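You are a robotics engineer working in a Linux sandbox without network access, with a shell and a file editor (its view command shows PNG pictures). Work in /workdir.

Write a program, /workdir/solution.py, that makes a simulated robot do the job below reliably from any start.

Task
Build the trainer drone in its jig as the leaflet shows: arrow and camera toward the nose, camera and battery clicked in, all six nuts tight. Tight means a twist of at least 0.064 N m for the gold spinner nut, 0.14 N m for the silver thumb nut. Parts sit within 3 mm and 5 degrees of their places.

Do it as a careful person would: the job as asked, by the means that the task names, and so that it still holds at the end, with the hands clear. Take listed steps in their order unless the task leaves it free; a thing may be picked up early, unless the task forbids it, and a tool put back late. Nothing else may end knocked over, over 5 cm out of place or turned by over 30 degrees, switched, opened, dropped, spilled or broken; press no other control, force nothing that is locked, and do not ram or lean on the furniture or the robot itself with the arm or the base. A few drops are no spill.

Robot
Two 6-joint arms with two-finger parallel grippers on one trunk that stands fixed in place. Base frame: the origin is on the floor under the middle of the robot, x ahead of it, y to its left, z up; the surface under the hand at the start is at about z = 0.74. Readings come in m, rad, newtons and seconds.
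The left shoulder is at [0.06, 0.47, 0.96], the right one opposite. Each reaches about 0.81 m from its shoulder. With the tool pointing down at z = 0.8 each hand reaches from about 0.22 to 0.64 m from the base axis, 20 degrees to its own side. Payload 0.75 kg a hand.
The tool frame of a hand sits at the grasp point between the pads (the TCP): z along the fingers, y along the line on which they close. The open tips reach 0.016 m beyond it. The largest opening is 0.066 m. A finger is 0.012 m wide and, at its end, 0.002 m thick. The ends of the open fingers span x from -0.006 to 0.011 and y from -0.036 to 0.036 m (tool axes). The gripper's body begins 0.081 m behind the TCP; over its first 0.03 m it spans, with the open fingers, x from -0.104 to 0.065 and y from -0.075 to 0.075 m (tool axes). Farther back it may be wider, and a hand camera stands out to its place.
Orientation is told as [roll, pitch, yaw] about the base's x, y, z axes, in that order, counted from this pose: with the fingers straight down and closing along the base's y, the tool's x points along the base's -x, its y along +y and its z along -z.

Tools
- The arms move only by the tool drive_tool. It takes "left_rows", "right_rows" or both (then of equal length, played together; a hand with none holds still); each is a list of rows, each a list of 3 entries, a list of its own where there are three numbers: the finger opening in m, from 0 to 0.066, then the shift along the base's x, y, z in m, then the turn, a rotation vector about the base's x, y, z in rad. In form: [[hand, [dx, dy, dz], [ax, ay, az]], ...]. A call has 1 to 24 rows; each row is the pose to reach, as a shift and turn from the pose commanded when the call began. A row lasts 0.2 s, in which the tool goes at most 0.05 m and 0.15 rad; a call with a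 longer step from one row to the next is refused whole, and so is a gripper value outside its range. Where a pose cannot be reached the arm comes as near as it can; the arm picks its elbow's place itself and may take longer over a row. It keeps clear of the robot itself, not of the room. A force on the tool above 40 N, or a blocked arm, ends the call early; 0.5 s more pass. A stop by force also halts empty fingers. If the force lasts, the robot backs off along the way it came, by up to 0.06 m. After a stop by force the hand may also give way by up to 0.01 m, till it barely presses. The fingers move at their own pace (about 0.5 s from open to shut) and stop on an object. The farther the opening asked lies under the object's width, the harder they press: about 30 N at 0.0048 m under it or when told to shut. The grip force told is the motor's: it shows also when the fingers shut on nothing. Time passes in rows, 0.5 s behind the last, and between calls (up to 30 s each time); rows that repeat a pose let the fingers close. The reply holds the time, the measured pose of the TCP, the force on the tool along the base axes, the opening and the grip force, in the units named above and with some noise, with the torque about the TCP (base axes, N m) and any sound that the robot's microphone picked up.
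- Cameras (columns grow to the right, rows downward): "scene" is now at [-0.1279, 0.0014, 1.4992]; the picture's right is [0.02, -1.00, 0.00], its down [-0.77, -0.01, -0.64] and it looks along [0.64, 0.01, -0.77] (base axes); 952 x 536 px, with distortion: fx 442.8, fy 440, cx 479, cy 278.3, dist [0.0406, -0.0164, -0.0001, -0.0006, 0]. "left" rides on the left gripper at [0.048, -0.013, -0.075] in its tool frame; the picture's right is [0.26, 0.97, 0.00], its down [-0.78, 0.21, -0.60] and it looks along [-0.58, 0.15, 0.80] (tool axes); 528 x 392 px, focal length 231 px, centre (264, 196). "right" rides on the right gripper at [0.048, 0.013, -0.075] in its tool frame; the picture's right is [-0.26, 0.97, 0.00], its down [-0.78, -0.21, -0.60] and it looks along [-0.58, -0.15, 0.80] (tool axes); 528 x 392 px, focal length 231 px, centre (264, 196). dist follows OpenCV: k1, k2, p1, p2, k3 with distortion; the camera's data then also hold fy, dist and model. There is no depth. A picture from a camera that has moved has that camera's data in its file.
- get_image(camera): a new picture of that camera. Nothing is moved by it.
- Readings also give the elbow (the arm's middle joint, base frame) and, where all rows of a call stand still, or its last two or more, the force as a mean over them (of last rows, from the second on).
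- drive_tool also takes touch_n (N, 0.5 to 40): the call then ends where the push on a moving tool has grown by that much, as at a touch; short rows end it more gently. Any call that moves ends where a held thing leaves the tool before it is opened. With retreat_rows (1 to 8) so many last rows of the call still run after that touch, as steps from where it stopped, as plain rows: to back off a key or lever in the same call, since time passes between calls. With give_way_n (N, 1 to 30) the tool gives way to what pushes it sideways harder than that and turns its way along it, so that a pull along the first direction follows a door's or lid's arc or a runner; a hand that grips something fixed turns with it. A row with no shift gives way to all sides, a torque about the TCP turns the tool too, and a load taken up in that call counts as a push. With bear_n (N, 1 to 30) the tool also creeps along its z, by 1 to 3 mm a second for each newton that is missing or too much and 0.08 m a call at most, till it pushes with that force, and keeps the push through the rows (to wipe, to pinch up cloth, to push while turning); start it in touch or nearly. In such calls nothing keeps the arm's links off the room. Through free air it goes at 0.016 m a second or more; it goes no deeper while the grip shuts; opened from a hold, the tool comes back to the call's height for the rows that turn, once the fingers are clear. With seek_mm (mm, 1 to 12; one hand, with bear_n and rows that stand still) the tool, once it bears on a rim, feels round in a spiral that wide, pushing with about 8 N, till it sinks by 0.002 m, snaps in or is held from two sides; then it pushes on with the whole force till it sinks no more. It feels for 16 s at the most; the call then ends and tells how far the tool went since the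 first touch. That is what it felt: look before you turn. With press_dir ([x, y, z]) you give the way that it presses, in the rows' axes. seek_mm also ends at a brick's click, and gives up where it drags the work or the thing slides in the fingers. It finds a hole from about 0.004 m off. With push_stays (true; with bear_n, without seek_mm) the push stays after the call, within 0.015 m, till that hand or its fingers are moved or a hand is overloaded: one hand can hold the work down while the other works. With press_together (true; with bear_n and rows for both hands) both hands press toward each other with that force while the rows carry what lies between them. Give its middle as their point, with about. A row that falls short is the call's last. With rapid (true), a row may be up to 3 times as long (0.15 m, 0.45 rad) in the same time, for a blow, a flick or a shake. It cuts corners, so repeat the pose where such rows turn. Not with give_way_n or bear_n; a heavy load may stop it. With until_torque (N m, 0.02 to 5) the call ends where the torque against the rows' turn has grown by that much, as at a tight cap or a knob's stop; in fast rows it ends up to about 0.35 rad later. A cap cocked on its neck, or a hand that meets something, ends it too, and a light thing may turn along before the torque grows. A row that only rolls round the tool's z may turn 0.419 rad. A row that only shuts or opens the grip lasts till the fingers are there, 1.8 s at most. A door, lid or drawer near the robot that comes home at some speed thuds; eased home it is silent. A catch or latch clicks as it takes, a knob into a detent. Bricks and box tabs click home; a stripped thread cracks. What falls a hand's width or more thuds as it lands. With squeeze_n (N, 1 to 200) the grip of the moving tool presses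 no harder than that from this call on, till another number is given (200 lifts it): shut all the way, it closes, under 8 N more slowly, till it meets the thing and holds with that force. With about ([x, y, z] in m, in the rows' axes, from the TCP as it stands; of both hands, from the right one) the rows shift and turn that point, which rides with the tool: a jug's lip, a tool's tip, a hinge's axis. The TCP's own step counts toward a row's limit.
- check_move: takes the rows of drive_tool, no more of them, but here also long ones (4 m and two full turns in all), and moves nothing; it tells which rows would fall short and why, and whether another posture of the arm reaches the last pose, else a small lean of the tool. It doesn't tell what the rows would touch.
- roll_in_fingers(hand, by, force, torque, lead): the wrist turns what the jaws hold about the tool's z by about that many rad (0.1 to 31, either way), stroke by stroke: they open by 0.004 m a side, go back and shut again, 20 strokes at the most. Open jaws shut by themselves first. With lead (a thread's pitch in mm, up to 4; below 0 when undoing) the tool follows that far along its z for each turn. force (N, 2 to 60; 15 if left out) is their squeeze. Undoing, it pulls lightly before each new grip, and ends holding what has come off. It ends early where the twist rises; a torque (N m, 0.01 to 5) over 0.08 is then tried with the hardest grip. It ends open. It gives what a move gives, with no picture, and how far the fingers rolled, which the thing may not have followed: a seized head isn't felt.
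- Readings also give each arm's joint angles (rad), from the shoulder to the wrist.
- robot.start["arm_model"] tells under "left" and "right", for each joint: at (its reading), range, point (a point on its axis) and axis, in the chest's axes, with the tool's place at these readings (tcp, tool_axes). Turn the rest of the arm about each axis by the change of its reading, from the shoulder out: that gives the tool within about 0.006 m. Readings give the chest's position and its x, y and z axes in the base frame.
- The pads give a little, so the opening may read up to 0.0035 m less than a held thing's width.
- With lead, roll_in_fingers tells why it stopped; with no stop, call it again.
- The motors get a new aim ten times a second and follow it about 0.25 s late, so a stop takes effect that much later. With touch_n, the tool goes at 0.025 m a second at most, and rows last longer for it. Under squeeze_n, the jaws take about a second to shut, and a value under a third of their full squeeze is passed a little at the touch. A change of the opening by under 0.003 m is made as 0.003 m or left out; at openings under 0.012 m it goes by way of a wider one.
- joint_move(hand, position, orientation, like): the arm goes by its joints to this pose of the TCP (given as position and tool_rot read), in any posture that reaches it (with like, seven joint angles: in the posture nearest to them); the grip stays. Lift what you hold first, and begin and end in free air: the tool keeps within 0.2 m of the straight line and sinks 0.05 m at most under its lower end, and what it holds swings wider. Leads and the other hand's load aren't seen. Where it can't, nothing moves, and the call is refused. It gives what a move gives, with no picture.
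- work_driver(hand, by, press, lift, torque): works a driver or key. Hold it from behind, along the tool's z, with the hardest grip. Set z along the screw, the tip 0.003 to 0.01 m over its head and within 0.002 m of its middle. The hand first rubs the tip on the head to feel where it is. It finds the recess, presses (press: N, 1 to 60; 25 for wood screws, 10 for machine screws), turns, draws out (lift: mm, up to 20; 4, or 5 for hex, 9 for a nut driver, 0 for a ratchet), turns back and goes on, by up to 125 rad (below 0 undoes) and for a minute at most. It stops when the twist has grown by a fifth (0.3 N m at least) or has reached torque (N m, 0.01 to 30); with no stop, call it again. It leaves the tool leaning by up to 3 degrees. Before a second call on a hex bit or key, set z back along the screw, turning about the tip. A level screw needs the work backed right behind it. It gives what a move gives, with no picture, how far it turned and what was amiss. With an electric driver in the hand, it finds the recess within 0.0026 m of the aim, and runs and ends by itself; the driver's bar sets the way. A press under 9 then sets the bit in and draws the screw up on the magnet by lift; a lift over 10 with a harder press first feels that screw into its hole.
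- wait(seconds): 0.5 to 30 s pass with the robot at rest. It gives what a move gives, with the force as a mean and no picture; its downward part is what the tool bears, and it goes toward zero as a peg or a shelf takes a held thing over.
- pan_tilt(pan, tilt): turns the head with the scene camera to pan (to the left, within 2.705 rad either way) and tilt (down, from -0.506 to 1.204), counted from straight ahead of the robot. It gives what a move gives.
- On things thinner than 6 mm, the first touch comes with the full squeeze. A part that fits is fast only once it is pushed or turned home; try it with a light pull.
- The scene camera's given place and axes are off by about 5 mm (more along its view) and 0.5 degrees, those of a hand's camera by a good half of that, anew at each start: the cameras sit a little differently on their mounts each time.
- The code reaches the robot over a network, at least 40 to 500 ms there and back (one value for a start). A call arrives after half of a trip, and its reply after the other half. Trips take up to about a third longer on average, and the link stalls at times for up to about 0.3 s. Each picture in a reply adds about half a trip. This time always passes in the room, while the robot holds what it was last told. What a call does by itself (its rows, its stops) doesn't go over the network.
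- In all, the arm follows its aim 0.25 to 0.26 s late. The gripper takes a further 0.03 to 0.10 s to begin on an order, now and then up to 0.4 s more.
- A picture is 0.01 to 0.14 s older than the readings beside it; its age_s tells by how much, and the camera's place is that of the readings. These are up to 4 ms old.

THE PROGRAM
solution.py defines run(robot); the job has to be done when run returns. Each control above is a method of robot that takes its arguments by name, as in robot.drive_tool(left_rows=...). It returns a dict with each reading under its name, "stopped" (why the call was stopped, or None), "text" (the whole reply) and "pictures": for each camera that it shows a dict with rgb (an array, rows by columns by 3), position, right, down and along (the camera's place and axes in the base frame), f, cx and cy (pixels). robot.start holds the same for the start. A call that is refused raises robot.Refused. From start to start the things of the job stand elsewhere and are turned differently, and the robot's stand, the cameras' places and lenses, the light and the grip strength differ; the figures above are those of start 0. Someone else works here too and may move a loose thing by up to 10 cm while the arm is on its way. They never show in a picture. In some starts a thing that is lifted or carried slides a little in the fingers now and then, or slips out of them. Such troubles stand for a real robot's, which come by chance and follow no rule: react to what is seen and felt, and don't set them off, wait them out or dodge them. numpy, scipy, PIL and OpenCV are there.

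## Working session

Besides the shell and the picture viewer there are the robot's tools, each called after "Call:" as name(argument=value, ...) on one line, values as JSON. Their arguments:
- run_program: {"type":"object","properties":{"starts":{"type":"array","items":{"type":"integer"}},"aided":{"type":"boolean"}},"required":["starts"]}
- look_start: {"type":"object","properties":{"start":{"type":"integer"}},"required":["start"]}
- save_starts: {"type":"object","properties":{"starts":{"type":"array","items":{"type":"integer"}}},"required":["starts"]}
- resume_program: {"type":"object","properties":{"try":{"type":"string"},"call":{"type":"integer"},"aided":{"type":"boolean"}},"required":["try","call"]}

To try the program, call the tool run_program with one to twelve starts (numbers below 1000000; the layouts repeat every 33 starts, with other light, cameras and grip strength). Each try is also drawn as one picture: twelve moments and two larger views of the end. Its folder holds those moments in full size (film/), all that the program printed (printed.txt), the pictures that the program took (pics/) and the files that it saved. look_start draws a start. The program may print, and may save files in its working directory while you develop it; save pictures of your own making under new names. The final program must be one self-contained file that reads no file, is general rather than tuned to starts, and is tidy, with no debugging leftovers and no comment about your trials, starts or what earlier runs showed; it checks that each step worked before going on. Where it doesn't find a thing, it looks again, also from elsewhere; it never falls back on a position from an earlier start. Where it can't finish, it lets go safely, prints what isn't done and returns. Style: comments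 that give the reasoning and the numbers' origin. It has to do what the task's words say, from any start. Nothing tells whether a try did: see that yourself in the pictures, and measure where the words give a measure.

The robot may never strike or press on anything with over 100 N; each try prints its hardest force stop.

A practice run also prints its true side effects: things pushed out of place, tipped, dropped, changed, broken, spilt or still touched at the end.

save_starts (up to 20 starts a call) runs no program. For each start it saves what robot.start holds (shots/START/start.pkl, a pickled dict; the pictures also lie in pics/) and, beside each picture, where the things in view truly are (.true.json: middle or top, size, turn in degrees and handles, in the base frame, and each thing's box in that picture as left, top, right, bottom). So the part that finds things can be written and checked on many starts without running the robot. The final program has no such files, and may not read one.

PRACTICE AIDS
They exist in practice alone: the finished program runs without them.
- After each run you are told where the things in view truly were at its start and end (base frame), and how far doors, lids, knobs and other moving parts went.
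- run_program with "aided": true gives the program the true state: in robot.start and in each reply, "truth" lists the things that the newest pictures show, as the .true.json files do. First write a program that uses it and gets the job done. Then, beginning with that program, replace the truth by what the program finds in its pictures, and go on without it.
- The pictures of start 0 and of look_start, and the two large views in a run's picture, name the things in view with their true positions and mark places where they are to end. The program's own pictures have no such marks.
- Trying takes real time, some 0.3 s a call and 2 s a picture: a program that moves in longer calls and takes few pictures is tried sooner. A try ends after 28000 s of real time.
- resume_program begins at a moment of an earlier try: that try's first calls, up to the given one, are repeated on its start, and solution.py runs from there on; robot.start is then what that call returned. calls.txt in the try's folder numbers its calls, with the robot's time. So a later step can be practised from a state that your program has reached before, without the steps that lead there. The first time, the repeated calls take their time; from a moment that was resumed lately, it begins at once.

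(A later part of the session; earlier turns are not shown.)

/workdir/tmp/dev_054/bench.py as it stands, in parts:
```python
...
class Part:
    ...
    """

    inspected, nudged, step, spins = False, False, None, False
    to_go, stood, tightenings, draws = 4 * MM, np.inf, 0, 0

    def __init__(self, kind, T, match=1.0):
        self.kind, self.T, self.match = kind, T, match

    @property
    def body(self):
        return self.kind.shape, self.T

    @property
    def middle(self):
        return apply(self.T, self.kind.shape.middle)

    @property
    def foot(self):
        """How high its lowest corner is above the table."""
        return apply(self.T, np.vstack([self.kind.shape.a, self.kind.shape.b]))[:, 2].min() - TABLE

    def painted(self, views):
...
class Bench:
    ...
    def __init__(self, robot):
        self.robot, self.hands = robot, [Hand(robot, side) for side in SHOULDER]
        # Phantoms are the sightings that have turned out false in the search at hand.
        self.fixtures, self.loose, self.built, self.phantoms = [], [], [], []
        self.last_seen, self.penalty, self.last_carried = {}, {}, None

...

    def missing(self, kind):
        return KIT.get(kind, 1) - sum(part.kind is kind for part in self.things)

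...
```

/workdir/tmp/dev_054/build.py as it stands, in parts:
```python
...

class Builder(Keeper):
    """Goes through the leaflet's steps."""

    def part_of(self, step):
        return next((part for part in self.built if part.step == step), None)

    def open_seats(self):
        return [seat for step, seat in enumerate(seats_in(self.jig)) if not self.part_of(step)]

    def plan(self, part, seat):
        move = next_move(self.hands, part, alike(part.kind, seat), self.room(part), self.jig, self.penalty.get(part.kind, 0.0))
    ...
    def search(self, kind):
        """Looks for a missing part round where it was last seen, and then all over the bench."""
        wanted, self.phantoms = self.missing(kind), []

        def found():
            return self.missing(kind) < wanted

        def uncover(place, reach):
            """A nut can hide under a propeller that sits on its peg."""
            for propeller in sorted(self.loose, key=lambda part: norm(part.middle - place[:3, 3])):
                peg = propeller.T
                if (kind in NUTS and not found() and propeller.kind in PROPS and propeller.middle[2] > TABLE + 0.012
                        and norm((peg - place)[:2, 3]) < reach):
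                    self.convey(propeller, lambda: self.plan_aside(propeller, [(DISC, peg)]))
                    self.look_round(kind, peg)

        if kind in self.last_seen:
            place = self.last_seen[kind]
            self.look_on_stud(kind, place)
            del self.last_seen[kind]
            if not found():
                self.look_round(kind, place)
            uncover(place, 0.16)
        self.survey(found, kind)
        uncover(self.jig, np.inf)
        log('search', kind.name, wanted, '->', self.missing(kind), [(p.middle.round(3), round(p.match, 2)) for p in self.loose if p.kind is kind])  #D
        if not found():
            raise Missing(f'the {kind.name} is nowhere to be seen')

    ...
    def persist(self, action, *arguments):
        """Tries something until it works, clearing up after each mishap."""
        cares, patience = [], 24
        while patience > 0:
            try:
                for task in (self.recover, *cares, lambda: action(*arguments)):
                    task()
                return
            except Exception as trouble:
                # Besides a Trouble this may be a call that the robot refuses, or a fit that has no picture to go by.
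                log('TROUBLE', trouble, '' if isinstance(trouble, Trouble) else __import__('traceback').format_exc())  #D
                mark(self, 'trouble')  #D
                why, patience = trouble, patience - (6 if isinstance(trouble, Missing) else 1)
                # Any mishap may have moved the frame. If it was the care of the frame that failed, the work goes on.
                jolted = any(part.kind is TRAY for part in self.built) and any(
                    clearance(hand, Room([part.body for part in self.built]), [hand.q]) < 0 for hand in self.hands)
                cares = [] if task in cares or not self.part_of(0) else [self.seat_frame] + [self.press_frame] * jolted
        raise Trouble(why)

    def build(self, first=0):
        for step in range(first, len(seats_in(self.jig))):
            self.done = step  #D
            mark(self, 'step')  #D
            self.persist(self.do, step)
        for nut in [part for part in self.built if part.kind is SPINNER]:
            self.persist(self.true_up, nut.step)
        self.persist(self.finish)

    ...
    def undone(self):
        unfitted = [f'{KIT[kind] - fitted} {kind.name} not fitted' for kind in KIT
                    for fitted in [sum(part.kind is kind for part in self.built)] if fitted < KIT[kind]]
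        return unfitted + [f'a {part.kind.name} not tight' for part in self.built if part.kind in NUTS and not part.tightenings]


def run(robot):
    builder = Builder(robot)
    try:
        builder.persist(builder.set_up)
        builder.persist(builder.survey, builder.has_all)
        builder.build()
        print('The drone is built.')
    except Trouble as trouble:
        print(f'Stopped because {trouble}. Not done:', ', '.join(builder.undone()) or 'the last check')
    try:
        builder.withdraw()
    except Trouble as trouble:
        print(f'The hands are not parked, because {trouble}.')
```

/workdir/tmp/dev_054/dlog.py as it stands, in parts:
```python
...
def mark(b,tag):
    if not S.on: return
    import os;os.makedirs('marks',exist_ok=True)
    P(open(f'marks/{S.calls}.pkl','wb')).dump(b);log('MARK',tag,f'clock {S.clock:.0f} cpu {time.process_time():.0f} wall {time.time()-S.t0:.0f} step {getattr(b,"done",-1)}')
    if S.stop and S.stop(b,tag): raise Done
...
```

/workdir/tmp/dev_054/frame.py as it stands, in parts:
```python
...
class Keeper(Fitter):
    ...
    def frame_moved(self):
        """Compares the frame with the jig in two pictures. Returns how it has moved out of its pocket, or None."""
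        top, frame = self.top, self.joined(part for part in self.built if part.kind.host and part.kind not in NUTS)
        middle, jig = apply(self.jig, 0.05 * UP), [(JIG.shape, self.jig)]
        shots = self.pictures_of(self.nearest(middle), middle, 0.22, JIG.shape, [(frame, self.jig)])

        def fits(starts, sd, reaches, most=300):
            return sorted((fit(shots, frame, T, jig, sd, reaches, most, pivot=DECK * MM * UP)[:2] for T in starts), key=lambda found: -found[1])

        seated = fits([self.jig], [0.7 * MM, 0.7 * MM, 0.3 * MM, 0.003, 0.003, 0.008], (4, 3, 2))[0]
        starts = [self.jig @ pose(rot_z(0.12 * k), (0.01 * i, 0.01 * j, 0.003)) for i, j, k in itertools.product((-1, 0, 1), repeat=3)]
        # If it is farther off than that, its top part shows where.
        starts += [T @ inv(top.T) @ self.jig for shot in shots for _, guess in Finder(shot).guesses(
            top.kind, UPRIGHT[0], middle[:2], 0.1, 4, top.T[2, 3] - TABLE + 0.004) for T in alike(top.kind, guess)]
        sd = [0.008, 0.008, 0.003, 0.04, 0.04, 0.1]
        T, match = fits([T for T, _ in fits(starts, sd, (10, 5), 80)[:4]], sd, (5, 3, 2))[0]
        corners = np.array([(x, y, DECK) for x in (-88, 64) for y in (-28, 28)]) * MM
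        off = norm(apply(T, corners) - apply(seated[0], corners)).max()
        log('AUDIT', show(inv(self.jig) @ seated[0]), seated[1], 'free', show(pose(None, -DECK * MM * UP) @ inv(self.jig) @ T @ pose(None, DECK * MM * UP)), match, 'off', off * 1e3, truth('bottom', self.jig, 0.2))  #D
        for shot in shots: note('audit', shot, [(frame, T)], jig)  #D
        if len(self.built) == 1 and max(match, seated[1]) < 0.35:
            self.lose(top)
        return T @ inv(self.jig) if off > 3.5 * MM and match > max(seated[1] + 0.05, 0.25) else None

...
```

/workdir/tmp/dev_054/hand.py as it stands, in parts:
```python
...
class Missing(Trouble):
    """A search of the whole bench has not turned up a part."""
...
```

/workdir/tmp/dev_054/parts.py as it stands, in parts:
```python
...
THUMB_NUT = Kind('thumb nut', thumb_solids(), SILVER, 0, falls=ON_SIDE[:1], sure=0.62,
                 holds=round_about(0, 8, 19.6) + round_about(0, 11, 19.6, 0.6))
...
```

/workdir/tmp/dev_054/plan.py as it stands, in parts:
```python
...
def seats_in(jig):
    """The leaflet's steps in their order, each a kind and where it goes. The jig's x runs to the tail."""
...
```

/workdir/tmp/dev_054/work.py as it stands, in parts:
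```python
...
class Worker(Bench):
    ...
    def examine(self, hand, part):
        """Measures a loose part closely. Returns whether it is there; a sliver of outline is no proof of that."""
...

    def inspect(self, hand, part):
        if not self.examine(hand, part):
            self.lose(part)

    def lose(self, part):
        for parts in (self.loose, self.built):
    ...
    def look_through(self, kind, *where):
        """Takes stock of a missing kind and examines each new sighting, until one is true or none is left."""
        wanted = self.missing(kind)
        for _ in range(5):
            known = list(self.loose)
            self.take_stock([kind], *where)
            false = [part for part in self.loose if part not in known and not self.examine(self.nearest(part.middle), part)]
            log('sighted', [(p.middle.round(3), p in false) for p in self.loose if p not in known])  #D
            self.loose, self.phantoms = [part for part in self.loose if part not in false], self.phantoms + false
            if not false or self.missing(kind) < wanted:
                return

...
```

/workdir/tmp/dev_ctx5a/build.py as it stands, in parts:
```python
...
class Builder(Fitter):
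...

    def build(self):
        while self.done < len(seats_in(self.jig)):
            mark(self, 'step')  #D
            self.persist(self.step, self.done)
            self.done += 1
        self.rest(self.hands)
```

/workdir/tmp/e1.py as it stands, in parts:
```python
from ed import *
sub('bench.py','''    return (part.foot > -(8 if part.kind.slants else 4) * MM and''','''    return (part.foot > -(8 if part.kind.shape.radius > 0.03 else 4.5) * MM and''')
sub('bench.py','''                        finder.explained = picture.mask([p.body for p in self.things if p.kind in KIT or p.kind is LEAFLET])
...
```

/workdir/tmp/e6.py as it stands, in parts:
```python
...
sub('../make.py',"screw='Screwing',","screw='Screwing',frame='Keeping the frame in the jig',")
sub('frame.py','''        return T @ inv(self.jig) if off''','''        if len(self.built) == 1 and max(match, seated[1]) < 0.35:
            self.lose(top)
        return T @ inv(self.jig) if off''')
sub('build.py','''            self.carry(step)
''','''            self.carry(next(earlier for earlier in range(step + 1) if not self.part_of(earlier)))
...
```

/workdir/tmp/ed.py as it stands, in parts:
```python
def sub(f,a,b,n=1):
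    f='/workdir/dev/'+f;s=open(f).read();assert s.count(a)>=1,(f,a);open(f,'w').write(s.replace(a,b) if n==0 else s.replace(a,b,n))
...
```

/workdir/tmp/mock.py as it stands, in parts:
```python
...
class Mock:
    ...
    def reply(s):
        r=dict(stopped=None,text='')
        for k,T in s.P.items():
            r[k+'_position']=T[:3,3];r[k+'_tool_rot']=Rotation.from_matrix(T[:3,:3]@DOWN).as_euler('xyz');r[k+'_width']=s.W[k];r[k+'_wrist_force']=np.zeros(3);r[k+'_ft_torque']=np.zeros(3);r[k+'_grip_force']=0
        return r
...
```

```bash
cd /workdir; cat dev/fitter.py
```

```text
from work import *
#--


class Search:
    """Where a hole may yet be, given that the pictures place it to a millimetre and that it was not under past tries."""

    def __init__(self):
        steps = np.arange(-16, 17) * 0.25 * MM
        self.places = np.stack(np.meshgrid(steps, steps), -1)
        self.odds = (1 + (norm(self.places) / (1.5 * MM)) ** 2) ** -2.5
        self.strays = []

    def aim(self):
        # The hand lands within about 0.7 mm of its aim, once the way that it has strayed so far is allowed for.
        best = np.r_[self.places.reshape(-1, 2)[cv2.GaussianBlur(self.odds, (0, 0), 3).argmax()], 0]
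        return best - np.sum(self.strays, 0) / (len(self.strays) + 2)

    def rule_out(self, start, end):
        """A blocked tip slides from about where it started to where it ends, and the hole was not on that way."""
        for place, share in ((start, 0.55), ((start + end) / 2, 0.45), (end, 0.55)):
            self.odds = self.odds * (1 - share * np.exp(-(norm(self.places - place[:2]) / MM) ** 4))


class Fitter(Worker):
    """Fits a part that is in the hand into the drone."""

    def host(self, kind, seat):
        if kind.host:
            return next(part for part in self.things if part.kind is kind.host)
        return min((part for part in self.built if part.kind in ARMS), key=lambda part: norm(part.middle - seat[:3, 3]))

    def propeller_on(self, arm):
        return next((part for part in self.built if part.kind in PROPS and self.host(part.kind, part.T) is arm), None)

    def seat_on_host(self, kind, seat):
        """A seat of the leaflet, moved along with the part that locates it."""
        host = self.host(kind, seat)
        drawn = [T for other, place in seats_in(self.jig) if other is host.kind for T in alike(other, place)] or [self.jig]
        return host.T @ inv(min(drawn, key=lambda T: abs(T - host.T).sum())) @ seat

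    def sway_of(self, part):
        """The way in which a part on a motor moves when the arm swivels on its pins, which have a few degrees of play."""
        return unit(np.cross(UP, (part.T - self.jig)[:3, 3])) * (part.kind.host is None)

    def unseat(self, part):
        self.built.remove(part)
        self.last_carried = Part(part.kind, part.T)
        self.loose.append(self.last_carried)

    def joined(self, parts):
        """Several parts as one shape in the jig's frame."""
        return Shape([solid for part in parts for solid in moved(part.kind.shape.solids, inv(self.jig) @ part.T)])

    def frame(self, but=None):
        """The jig and what is built in it, without the propellers, which spin, and their nuts."""
        return self.joined(part for part in self.fixtures[:1] + self.built if part is not but and part.kind.host or part.kind is JIG)

    def locate_frame(self, shots, site, error):
        """How the frame appears shifted round a site from the hand's present posture."""
        T, match, length = fit(shots, self.frame(), error @ self.jig, [], [1.5 * MM, 1.5 * MM, MM] + [0.003] * 3, (5, 3, 2), 400,
                               prior=self.jig, pivot=apply(inv(self.jig), site))
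        log('frame', show(pose((T @ inv(self.jig))[:3, :3], apply(T @ inv(self.jig), site) - site)), match, length)  #D
        return T @ inv(self.jig)

    def locate(self, shot, host, site, error):
        """The same for one part of the frame, which has some play in it, or for a propeller, which may have spun."""
        error = self.locate_frame([shot], site, error)
        others = [(part.kind.shape, error @ part.T) for part in self.fixtures[:1] + self.built if part is not host]
        if host.kind in PROPS:
            H, match, length = max((fit([shot], host.kind.shape, error @ host.T @ pose(rot_z(yaw)), others,
                                        [2.5 * MM, 2.5 * MM, 0.2 * MM, 0.002, 0.002, 0.1], (8, 5, 3, 2), 200)
                                    for yaw in np.radians(np.arange(-60, 60, 10))), key=lambda found: found[1])
            log('hub', show(inv(error @ host.T) @ H), match, length)  #D
            note('sight', shot, [(shot.hand.load.kind.shape, shot.tool @ shot.hand.load.T), (host.kind.shape, H)], others + [(shot.fingers, shot.tool)])  #D
            return shifted(error, (H - error @ host.T)[:3, 3] * (match > 0.4))
        sd = [0.4 * MM, 0.4 * MM, 0.1 * MM, 0.001, 0.001, 0.008 if host.kind in ARMS else 0.004]
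        H, match, length = fit([shot], host.kind.shape, error @ host.T, others, sd, (3, 2), pivot=host.kind.mates.mean(0))
        log('host', show(inv(error @ host.T) @ H), match, length)  #D
        load = shot.hand.load  #D
        note('sight', shot, ([(load.kind.shape, shot.tool @ load.T)] if load else []) + [(host.kind.shape, H)], others + [(shot.fingers, shot.tool)])  #D
        return H @ inv(host.T)

    def sight(self, hand, host, error):
        """Looks at the load and at the part that takes it."""
        shot, load = hand.look(), hand.load
        self.weigh_up(hand, shot)
        # What lies behind the load changes its match by less than a third.
        if load.match < max(0.3, 0.6 * hand.best_match):
            raise Trouble(f'the {load.kind.name} has turned in the fingers')
        shot.covered = shot.covered | cv2.dilate(shot.mask([(load.kind.shape, shot.tool @ load.T)]), np.ones((5, 5), np.uint8))
        return self.locate(shot, host, apply(shot.tool @ load.T, load.kind.marks.mean(0)), error)

    def engage(self, hand, seat):
        """Pecks with the load until it goes onto its pins or between its walls. Returns the seat as the hand sees it.

        Each peck is aimed some 9 mm past the first touch, so that the soft arm presses with a few newtons if blocked.
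        """
        load, search, error, level = hand.load, Search(), np.eye(4), -np.inf
        kind, host, axis = load.kind, self.host(load.kind, seat), load.T[:3, 2]
        if kind is SPINNER:
            # The motor is hidden by then, but the blades point to its shaft.
            host = self.propeller_on(host)

        def tool(height, aside=0):
            return shifted(error @ seat, height * UP + aside) @ inv(load.T)

        def offset():
            return apply(hand.T @ load.T, kind.mates) - apply(error @ seat, kind.mates)

        def peck(aside, depth, quick=False):
            """Goes over a spot and down on it. Returns where the way down began, which is measured unless it is quick."""
            above, near, below = (tool(height, aside) for height in (
                kind.entry + 0.007, kind.entry + 0.004, max(kind.entry - depth, -0.003)))
            if quick:
                start = aside
                hand.follow(np.vstack([hand.line(near, 0.04), hand.line(below, 0.03, near)]), free=False)
            else:
                # The joints' slack is first taken up downward, in a move of its own.
                hand.follow(np.vstack([hand.line(above, 0.04), hand.line(near, 0.03, above)]), free=False)
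                start = offset().mean(0)
                search.strays.append((start - aside) * (1, 1, 0))
                hand.go(below, 0.03, free=False)
            log('peck', aside[:2] * 1e3, (start * 1e3).round(1), offset().ravel().round(4) * 1e3, (apply(hand.T, PAD)[2] - level) * 1e3)  #D
            return start

        def low(by=0.0):
            return offset()[:, 2].max() < kind.inside if kind.fold else apply(hand.T, PAD)[2] < level - by

        self.travel(hand, tool(kind.entry + 0.015))
        error = self.sight(hand, host, error)
        self.easiest(hand, [(seat, 0)])
        hand.go(tool(kind.entry + 0.004), 0.05)
        error = self.sight(hand, host, error)
        # A nut sinks by only a few millimetres, and once it is on, lifting it lifts the drone. So the height of the
        # stud's end is first felt with the nut's rim, sideways of the direction in which the soft arm slides.
        for aside in () if kind.fold else (4.2, -3.6):
            peck(aside * MM * unit(np.cross(UP, seat[:3, 3] - SHOULDER[hand.side])), 0.005)
            level = max(level, apply(hand.T, PAD)[2] - 0.6 * kind.entry)
            error = self.sight(hand, host, error)
            log('probed', offset().ravel().round(4) * 1e3)  #D
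            if offset()[0, 2] > kind.inside:
                break
            if norm(offset()[0, :2]) < 1.7 * MM:
                return error @ seat
        for attempt in range(32):
            # All but the nuts have enough play to go in within a few quick pecks, as a rule.
            start = peck(search.aim(), 0.009, quick=kind.fold and attempt < 6)
            level = max(level, apply(hand.T, PAD)[2] - 0.6 * kind.entry)
            if kind in CLICKING and (low() or hand.clicked or attempt == 3):
                # What is held right over its socket can bear the 8 N with which the robot feels round for it.
                if not (low() or hand.clicked):
                    hand.bear(8, seek_mm=4)
                    log('felt', offset().ravel().round(4) * 1e3)  #D
                return error @ seat
            if low() or attempt % 4 == 3:
                error = self.sight(hand, host, error)
                log('seen', attempt, offset().ravel().round(4) * 1e3)  #D
                # A nut also gets that low by sliding off the side of its stud, and is then 7 mm or more aside.
                # One that is only just so low may yet be perched on the stud's edge, 3 mm aside.
                if low() and (kind.fold or norm(offset()[0, :2]) < (4 if low(MM) else 2.5) * MM):
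                    return error @ seat
                if kind.fold and norm(load.T[:3, 2] - axis) > 0.17:
                    raise Trouble(f'the {kind.name} has tipped in the fingers')
                self.easiest(hand, [(seat, 0)])
            search.rule_out(start, offset().mean(0))
        raise Trouble(f'the {kind.name} does not go in')

    def click_in(self, hand, seat):
        """Presses the load ever harder until it clicks. After that it is fast, and lifting it would lift the drone."""
        for _ in range(3):
            try:
                self.engage(hand, seat)
            except Trouble:
                if not hand.clicked:
                    raise
            for newtons in (12, 16, 20, 24, 26):
                if not hand.clicked:
                    hand.bear(newtons)
            hand.bear(1)
            if hand.clicked:
                return
            self.lift(hand)
        raise Trouble(f'the {hand.load.kind.name} does not click in')

    def insert(self, hand, seat):
        """Takes the load home and lets it go."""
        load, hand.clicked = hand.load, False
        kind = load.kind
        seat = self.easiest(hand, [(T, 0.2 * gap(T, seat)[1]) for T in alike(kind, seat)])
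        if kind in CLICKING:
            self.click_in(hand, seat)
        else:
            seen = self.engage(hand, seat)
            mark(self, 'engaged')  #D
            if kind in PROPS:
                hand.go(shifted(hand.T, (seen - hand.T @ load.T)[2, 3] * UP), 0.04, free=False)
            elif kind.entry > 0.006 and kind.fold:
                hand.go(shifted(seen, -0.003 * UP) @ inv(load.T), 0.04, free=False)
            log('down', show(inv(seen) @ hand.T @ load.T))  #D
        self.let_go(hand)
        return Part(kind, seat)

    def pictures_of(self, hand, point, distance, shape, others=()):
        """Two pictures of a point of the drone, their cameras placed so that they agree on a shape in the jig's frame."""
        shots = self.overlook(hand, point, distance)
        for shot in shots:
            T = fit([shot], shape, self.jig, list(others), [2 * MM] * 3 + [0.005] * 3, (5, 3, 2), 400, pivot=apply(inv(self.jig), point))[0]
            shot.T = self.jig @ inv(T) @ shot.T
        return shots

    def measure(self, hand, part):
        """Looks at a built part from two sides. Returns its best fit in its seat, its best fit at all, and the pictures."""
        kind, seat, frame = part.kind, part.T, self.frame(part)
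        shots, others = self.pictures_of(hand, part.middle, max(0.15, 2.2 * kind.shape.radius), frame), [(frame, self.jig)]
        starts, play = [seat], 0.7 * MM
        if kind in PROPS:
            spun = (fit(shots, kind.shape, seat @ pose(rot_z(yaw)), others, [2 * MM, 2 * MM, MM, 0.01, 0.01, 0.2], (8, 4), 100)
                    for yaw in np.radians(np.arange(0, 120, 8)))
            seat = pose(rot_z(yaw_of(max(spun, key=lambda found: found[1])[0])), seat[:3, 3])
        if kind in ARMS:
            starts = [turned(seat, rot_z(yaw), apply(seat, kind.mates.mean(0))) for yaw in (0, 0.03, -0.03)]
        elif kind in PROPS:
            starts, play = [shifted(seat, aside * MM * self.sway_of(part)) for aside in (0, 3.5, -3.5)], 1.5 * MM
        seated = max((fit(shots, kind.shape, T, others, [play, play, 0.1 * MM, 0.001, 0.001, 0.03], (4, 3, 2), pivot=kind.mates.mean(0))
                      for T in starts), key=lambda found: found[1])
        free = max((fit(shots, kind.shape, shifted(seated[0], lift * UP), others, [3 * MM] * 3 + [0.06] * 3, (8, 5, 3, 2))
                    for lift in np.linspace(0, kind.entry, 3)), key=lambda found: found[1])
        log('PLACED', kind.name, show(inv(seat) @ seated[0]), seated[1], 'free', show(inv(seat) @ free[0]), free[1])  #D
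        for shot in shots: note('check ' + kind.name, shot, [(kind.shape, seated[0]), (kind.shape, free[0])], others)  #D
        return Part(kind, *seated[:2]), Part(kind, *free[:2]), shots

    def check(self, hand, part):
        """Makes sure that a part sits in its place; if not, it counts as loose again."""
        kind = part.kind
        seated, free, shots = self.measure(hand, part)
        if max(seated.match, free.match) < 0.3:
            self.lose(part)
        off = norm(apply(free.T, kind.mates) - apply(seated.T, kind.mates)).max()
        askew = free.match > seated.match + 0.03 and off > 2.5 * MM
        if askew or kind is BOARD and gap(arrow_way(seated, shots), seated.T)[1] > 1:
            part.T = free.T
            self.unseat(part)
            raise Trouble(f'the {kind.name} does not sit right')
        part.T = seated.T
        if not kind.host:
            self.swivel(self.host(kind, part.T), part.T[:3, 3])

    def find_nut(self, shots, nut, guess, others, rise):
        """The pose of a nut on its stud, which may be higher or lower than a guess by rise.

        A motor sways by up to 8 mm, and the gold nut on it shows better by its colour than by its edges.
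        """
        gold, sway = nut.kind is SPINNER, self.sway_of(nut)
        sd = np.r_[0.8 * MM + 1.5 * MM * abs(sway[:2]), rise, 0.003, 0.003, 0.001]
        starts = [0 * UP, rise * UP, -rise * UP] + [aside * MM * sway for aside in (3, -3, 6.5, -6.5) if gold]
        found = max((Part(nut.kind, *fit(shots, nut.kind.shape, shifted(guess, start), others, sd, (5, 3, 2))[:2]) for start in starts),
                    key=lambda seen: seen.match + gold * seen.painted(shots))
        for shot in shots: note('nut', shot, [found.body], others)  #D
        log('   match', found.match, found.painted(shots))  #D
        # A bare stud passes for a thumb nut with a match of up to 0.3, and a nut on it has 0.45 or more.
        if found.painted(shots) < 0.2 if gold else found.match < 0.34:
            self.lose(nut)
        return found.T

    def view_nut(self, nut):
        """Measures a nut on its stud from above."""
        frame = self.frame(nut)
        shots = self.pictures_of(self.nearest(nut.middle), nut.middle, 0.15, frame)
        nut.T = self.find_nut(shots, nut, nut.T, [(frame, self.jig)], 1.5 * MM)

    def swivel(self, arm, point):
        """Notes that a motor arm has turned on its pins so that its shaft stands under a point."""
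        pins = apply(arm.T, arm.kind.mates.mean(0))
        arm.T = turned(arm.T, rot_z(math.atan2(*(point - pins)[1::-1]) - yaw_of(arm.T)), pins)
        propeller = self.propeller_on(arm)
        if propeller:
            propeller.T = pose(propeller.T[:3, :3], apply(arm.T, np.array([MOTOR_X, 0, MOTOR]) * MM))
```

```bash
cd /workdir/tmp; python - <<'EOF'
from ed import *
sub('frame.py',"off > 3.5 * MM and match > max(seated[1] + 0.05, 0.25)","off > 2.5 * MM and match > max(seated[1] + 0.04, 0.25)")
sub('build.py',"wanted, self.phantoms = self.missing(kind), []","wanted = self.missing(kind)")
sub('build.py',"""        if not found():
            raise Missing(""","""        if not found():
            self.phantoms = []
            raise Missing(""")
sub('bench.py',"# Phantoms are the sightings that have turned out false in the search at hand.","# Phantoms are the sightings that have turned out false. They get a new hearing once a search has failed.")
sub('bench.py',"""    def missing(self, kind):""","""    def say(self, text):
        print(f'{self.clock:5.0f} s  {text}')

    def missing(self, kind):""")
sub('bench.py',"""    @property
    def things(self):""","""    @property
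    def clock(self):
        return max(hand.reply['clock'] for hand in self.hands)

    @property
    def things(self):""")
sub('work.py',"""    def inspect(self, hand, part):
        if not self.examine(hand, part):
""","""    def inspect(self, hand, part):
        if not self.examine(hand, part):
            # A motor's grey bell passes for a thumb nut again and again.
            self.phantoms += [part] * (part.kind is THUMB_NUT)
""")
sub('build.py',"""                why, patience = trouble, patience - (6 if isinstance(trouble, Missing) else 1)
""","""                self.say(f'Mishap: {trouble}.')
                why, patience = trouble, patience - (6 if isinstance(trouble, Missing) else 1) * (4 if self.clock > LATE else 1)
""")
sub('build.py',"""

class Builder(Keeper):""","""# The whole job takes some 6000 s. Well past that, less patience is spent on each step.
LATE = 8000


class Builder(Keeper):""")
sub('build.py',"""    def build(self, first=0):
        for step in range(first, len(seats_in(self.jig))):
            self.done = step  #D
            mark(self, 'step')  #D
""","""    def build(self):
        for step, (kind, _) in enumerate(seats_in(self.jig)):
            self.done = step  #D
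            mark(self, 'step')  #D
            self.say(f'Part {step + 1}: {kind.name}')
""")
sub('build.py',"print('The drone is built.')","builder.say('The drone is built.')")
sub('build.py',"""print(f'Stopped because {trouble}. Not done:', ', '.join(builder.undone()) or 'the last check')""","""builder.say(f'Stopped because {trouble}. Not done: ' + (', '.join(builder.undone()) or 'the last check'))""")
sub('build.py',"print(f'The hands are not parked, because {trouble}.')","builder.say(f'The hands are not parked, because {trouble}.')")
EOF
cd ..; head -8 dev/build.py; cat dev/parts.py | sed -n 1,20p; sed -n 160,238p dev/parts.py; cat dev/x3.py
```

```text
from frame import *
#--
# The whole job takes some 6000 s. Well past that, less patience is spent on each step.
LATE = 8000


class Builder(Keeper):
    """Goes through the leaflet's steps."""
from view import *
#--
# The kit as measured in the cameras' pictures, in mm. Each part's z runs up from its underside as it sits in the
# drone, and x runs to the tail (for a motor arm: out to the motor).
TABLE = 0.74
STUD_X, MOTOR_X, SOCKET_X = 52.0, 123.5, -74.5
DECK, PLATE, BAR, TUBE, MOTOR, HUB = 24.0, 2.5, 5.0, 31.0, 25.0, 7.0
STUD_TOP, SHAFT_TOP = 54.0, 41.0


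def hole(x, y, z0, z1, r, paint=BLACK):
    """A bore, drawn as a plug that just shows at both ends."""
    return rod(x, y, z0 - 0.02, z1 + 0.02, r, paint, sides=12)


def fence(x, y, long_x, long_y, thick, z0, z1, bevel, paint):
    """Four walls round a pocket of half sizes x and y."""
    half = [wall(x, x + thick, long_x, z0, z1, bevel, paint)] + spun([wall(y, y + thick, long_y, z0, z1, bevel, paint)], 90)
    return half + spun(half, 180)



class Kind:
    """A sort of part.

    key: the paint by which it is spotted. fold: how often it repeats round its z (0: it is round).
    rests: how it usually lies; falls: how else it may lie after a fall. slants: it may lie on other things.
    sure: the share of its outline that a true sighting shows at the least. holds: where it can be gripped.
    """

    def __init__(self, name, solids, key, fold=1, rests=UPRIGHT, falls=(), slants=False, sure=0.54, holds=()):
        self.name, self.shape, self.key, self.fold, self.slants = name, Shape(solids), key, fold, slants
        self.rests, self.falls, self.sure, self.holds = list(rests), list(falls), sure, holds
        if fold != 1:
            self.shape.middle[:2] = 0
            self.shape.radius = norm(np.vstack([self.shape.a, self.shape.b]) - self.shape.middle).max()

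    def resting(self, R, xy=(0, 0)):
        """Its pose when it lies on the table, turned by R, with its middle over xy."""
        corners = np.vstack([self.shape.a, self.shape.b]) @ R.T
        return pose(R, (*(xy - (R @ self.shape.middle)[:2]), TABLE - corners[:, 2].min()))

    def levelled(self, T):
        """The nearest pose to T in which it lies flat in one of its ways, and by how much T is tilted from that."""
        ups = [T[:3, :3] @ R[2] for R in self.rests + self.falls]
        if not self.fold:
            ups = [T[:3, 2], unit(UP - T[2, 2] * T[:3, 2])]
        up = max(ups, key=lambda up: up[2])
        tilt = math.acos(min(1.0, up[2]))
        return turned(T, rot(unit(np.cross(up, UP)) * tilt), apply(T, self.shape.middle)), tilt


JIG = Kind('jig', jig_solids(), RED)
RACK = Kind('rack', rack_solids(), WOOD, 2, sure=0.44)
PEG_BOARD = Kind('peg board', peg_board_solids(), WOOD, 4, sure=0.48)
LEAFLET = Kind('leaflet', leaflet_solids(), PAPER)
BOTTOM = Kind('bottom plate', bottom_solids(), YELLOW, falls=ON_SIDE, slants=True, sure=0.5,
              holds=round_about(-STUD_X, 36, 4.8) + round_about(STUD_X, 36, 4.8, 0.2))
RED_ARM = Kind('red motor arm', arm_solids(RED, CRIMSON), RED, falls=ON_SIDE, sure=0.45, holds=ARM_HOLDS)
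GREY_ARM = Kind('grey motor arm', arm_solids(SLATE, SILVER), SLATE, falls=ON_SIDE, holds=ARM_HOLDS)
CLAMP_PLATE = Kind('clamp plate', clamp_solids(), RED, 2, falls=ON_SIDE, slants=True,
                   holds=round_about(-STUD_X, 18, 11.4) + round_about(STUD_X, 18, 11.4))
CAMERA = Kind('camera', camera_solids(), YELLOW, rests=ON_SIDE + UPRIGHT, falls=ON_END + UPTURNED,
              holds=across(1, 0, 0, 17, 21.2) + across(0, -4.55, 0, 16.4, 26.5, 0.3) + across(2, 0, 0, 13.35, 26.7))
BOARD = Kind('autopilot board', board_solids(), BLUE, falls=ON_SIDE + ON_END + UPTURNED, holds=BOARD_HOLDS)
TRAY = Kind('battery plate', tray_solids(), TEAL, 2, falls=UPTURNED, slants=True, holds=TRAY_HOLDS)
THUMB_NUT = Kind('thumb nut', thumb_solids(), SILVER, 0, falls=ON_SIDE[:1], sure=0.62,
                 holds=round_about(0, 8, 19.6) + round_about(0, 11, 19.6, 0.6))
BATTERY = Kind('battery', battery_solids(), ORANGE, 2, falls=ON_SIDE[:1] + UPTURNED,
               holds=[hold for x in (-15, 0, 15) for hold in across(1, x, 0, 19, 34.5, abs(x) / 40)] + across(2, 0, 0, 16, 32))
BLUE_PROP = Kind('blue propeller', propeller_solids(BLUE, 1), BLUE, 3, falls=UPTURNED, slants=True, sure=0.65)
WHITE_PROP = Kind('white propeller', propeller_solids(WHITE, -1), WHITE, 3, falls=UPTURNED, slants=True, sure=0.68)
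SPINNER = Kind('spinner nut', spinner_solids(), GOLD, 0, rests=ON_SIDE[:1] + UPRIGHT, sure=0.55,
               holds=SPINNER_HOLDS)
# In the order in which they are looked for: a large or vivid part explains away what might pass for a plainer one.
KIT = {BOTTOM: 1, CLAMP_PLATE: 1, TRAY: 1, BLUE_PROP: 2, WHITE_PROP: 2, BATTERY: 1, RED_ARM: 2, GREY_ARM: 2,
       BOARD: 1, CAMERA: 1, SPINNER: 4, THUMB_NUT: 2}
PROPS, ARMS, CLICKING = (BLUE_PROP, WHITE_PROP), (RED_ARM, GREY_ARM), (CAMERA, BATTERY)
THIN = (*PROPS, TRAY)
# A propeller spins freely on its shaft, so a hand has to keep off all of its disc.
DISC = Shape([rod(0, 0, 0, 6.7, 64, UNKNOWN)])
# Upside down, with its blades pointing as before, a propeller looks the same but for their sweep of 3 mm.
FLIPPED = pose(UPTURNED[0], HUB * MM * UP)
# How far above its seat a nut stands when it is slid on and its thread is about to take.
THREAD = {THUMB_NUT: 5.5 * MM, SPINNER: 5.0 * MM}
# How each kind goes in: the part that locates it (None: the nearest motor), how far above its seat (a nut: above its
# thread) it first meets pins or walls, under what height it is surely past their ends, the points on it that meet
# them, and the height at which those show (mm).
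STUDS = [(-STUD_X, 0), (STUD_X, 0)]
for kinds, host, entry, inside, mates, top in (
        ([JIG], None, 0, 0, [(0, 0)], 0), ([BOTTOM], JIG, 6, 3, [(-88, 0), (64, 0)], PLATE), (ARMS, BOTTOM, 4.5, 2.3, [(17.1, 0), (31.1, 0)], BAR),
        ([CLAMP_PLATE], BOTTOM, 46, 42, STUDS, TUBE), ([CAMERA], BOTTOM, 5.5, 4.6, [(0, 0)], 26.7),
        ([BOARD], CLAMP_PLATE, 9.5, 5.5, [(15.25, 15.25), (-15.25, -15.25)], 16.3), ([TRAY], BOTTOM, 15, 11, STUDS, PLATE),
        ([THUMB_NUT], BOTTOM, 6.5, 2.8, [(0, 0)], 13), ([BATTERY], TRAY, 7.5, 5.7, [(0, 0)], 32),
        (PROPS, None, 16, 11.5, [(0, 0)], HUB), ([SPINNER], None, 4.0, 1.3, [(0, 0)], 19.8)):
    for kind in kinds:
        kind.host, kind.entry, kind.inside = host, entry * MM, inside * MM
        kind.mates = np.array([(x, y, 0) for x, y in mates]) * MM
        kind.marks = kind.mates + top * MM * UP
from build import *
import build
import dlog,traceback,contextlib,time,os
np.set_printoptions(precision=4,suppress=True,linewidth=200)
def limit(troubles=6,done=99,wall=1e9):
    n=[0];t0=time.time()
    def stop(b,tag):
        n[0]+=tag=='trouble'
        return n[0]>=troubles or time.time()-t0>wall*60 or (tag=='step' and b.done>=done)
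    return stop
def run(robot,resume=None,stop=None,then=None,**patch):
    t0=time.time();dlog.S.on=True;dlog.S.stop=stop;robot=dlog.Proxy(robot)
    with contextlib.redirect_stdout(open('out.txt','w')):
        try:
            if resume:
                b=dlog.restore('/workdir/runs/'+resume,robot)
                for k in('last_seen','penalty'): b.__dict__.setdefault(k,{})
                for h in b.hands:
                    for k,v in dict(best_match=0.,doubt=2.,held_width=None,expected=None).items(): h.__dict__.setdefault(k,v)
                b.__dict__.update(patch);b.__dict__.setdefault('last_carried',None);b.__dict__.setdefault('phantoms',[])
                for h in b.hands: h.__dict__.setdefault('clicked',False)
                b.last_seen={k:v if np.ndim(v)==2 else pose(None,v) for k,v in b.last_seen.items()}
                for i,p in enumerate(b.built):
                    p.spins=p.kind in PROPS
                    if p.step is None: p.step=i
            else:
                b=Builder(robot);b.persist(b.set_up);b.persist(b.survey,b.has_all)
                log('missing',[k.name for k in KIT if b.missing(k)])
            then(b) if then else b.build(getattr(b,'done',0))
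            b.withdraw();log('FINISHED',b.undone())
        except dlog.Done: pass
        except Exception: print(traceback.format_exc())
        import resource;log('END rss',resource.getrusage(0).ru_maxrss//1024,'cpu',time.process_time(),'clock',dlog.S.clock,'wall',time.time()-t0)
```

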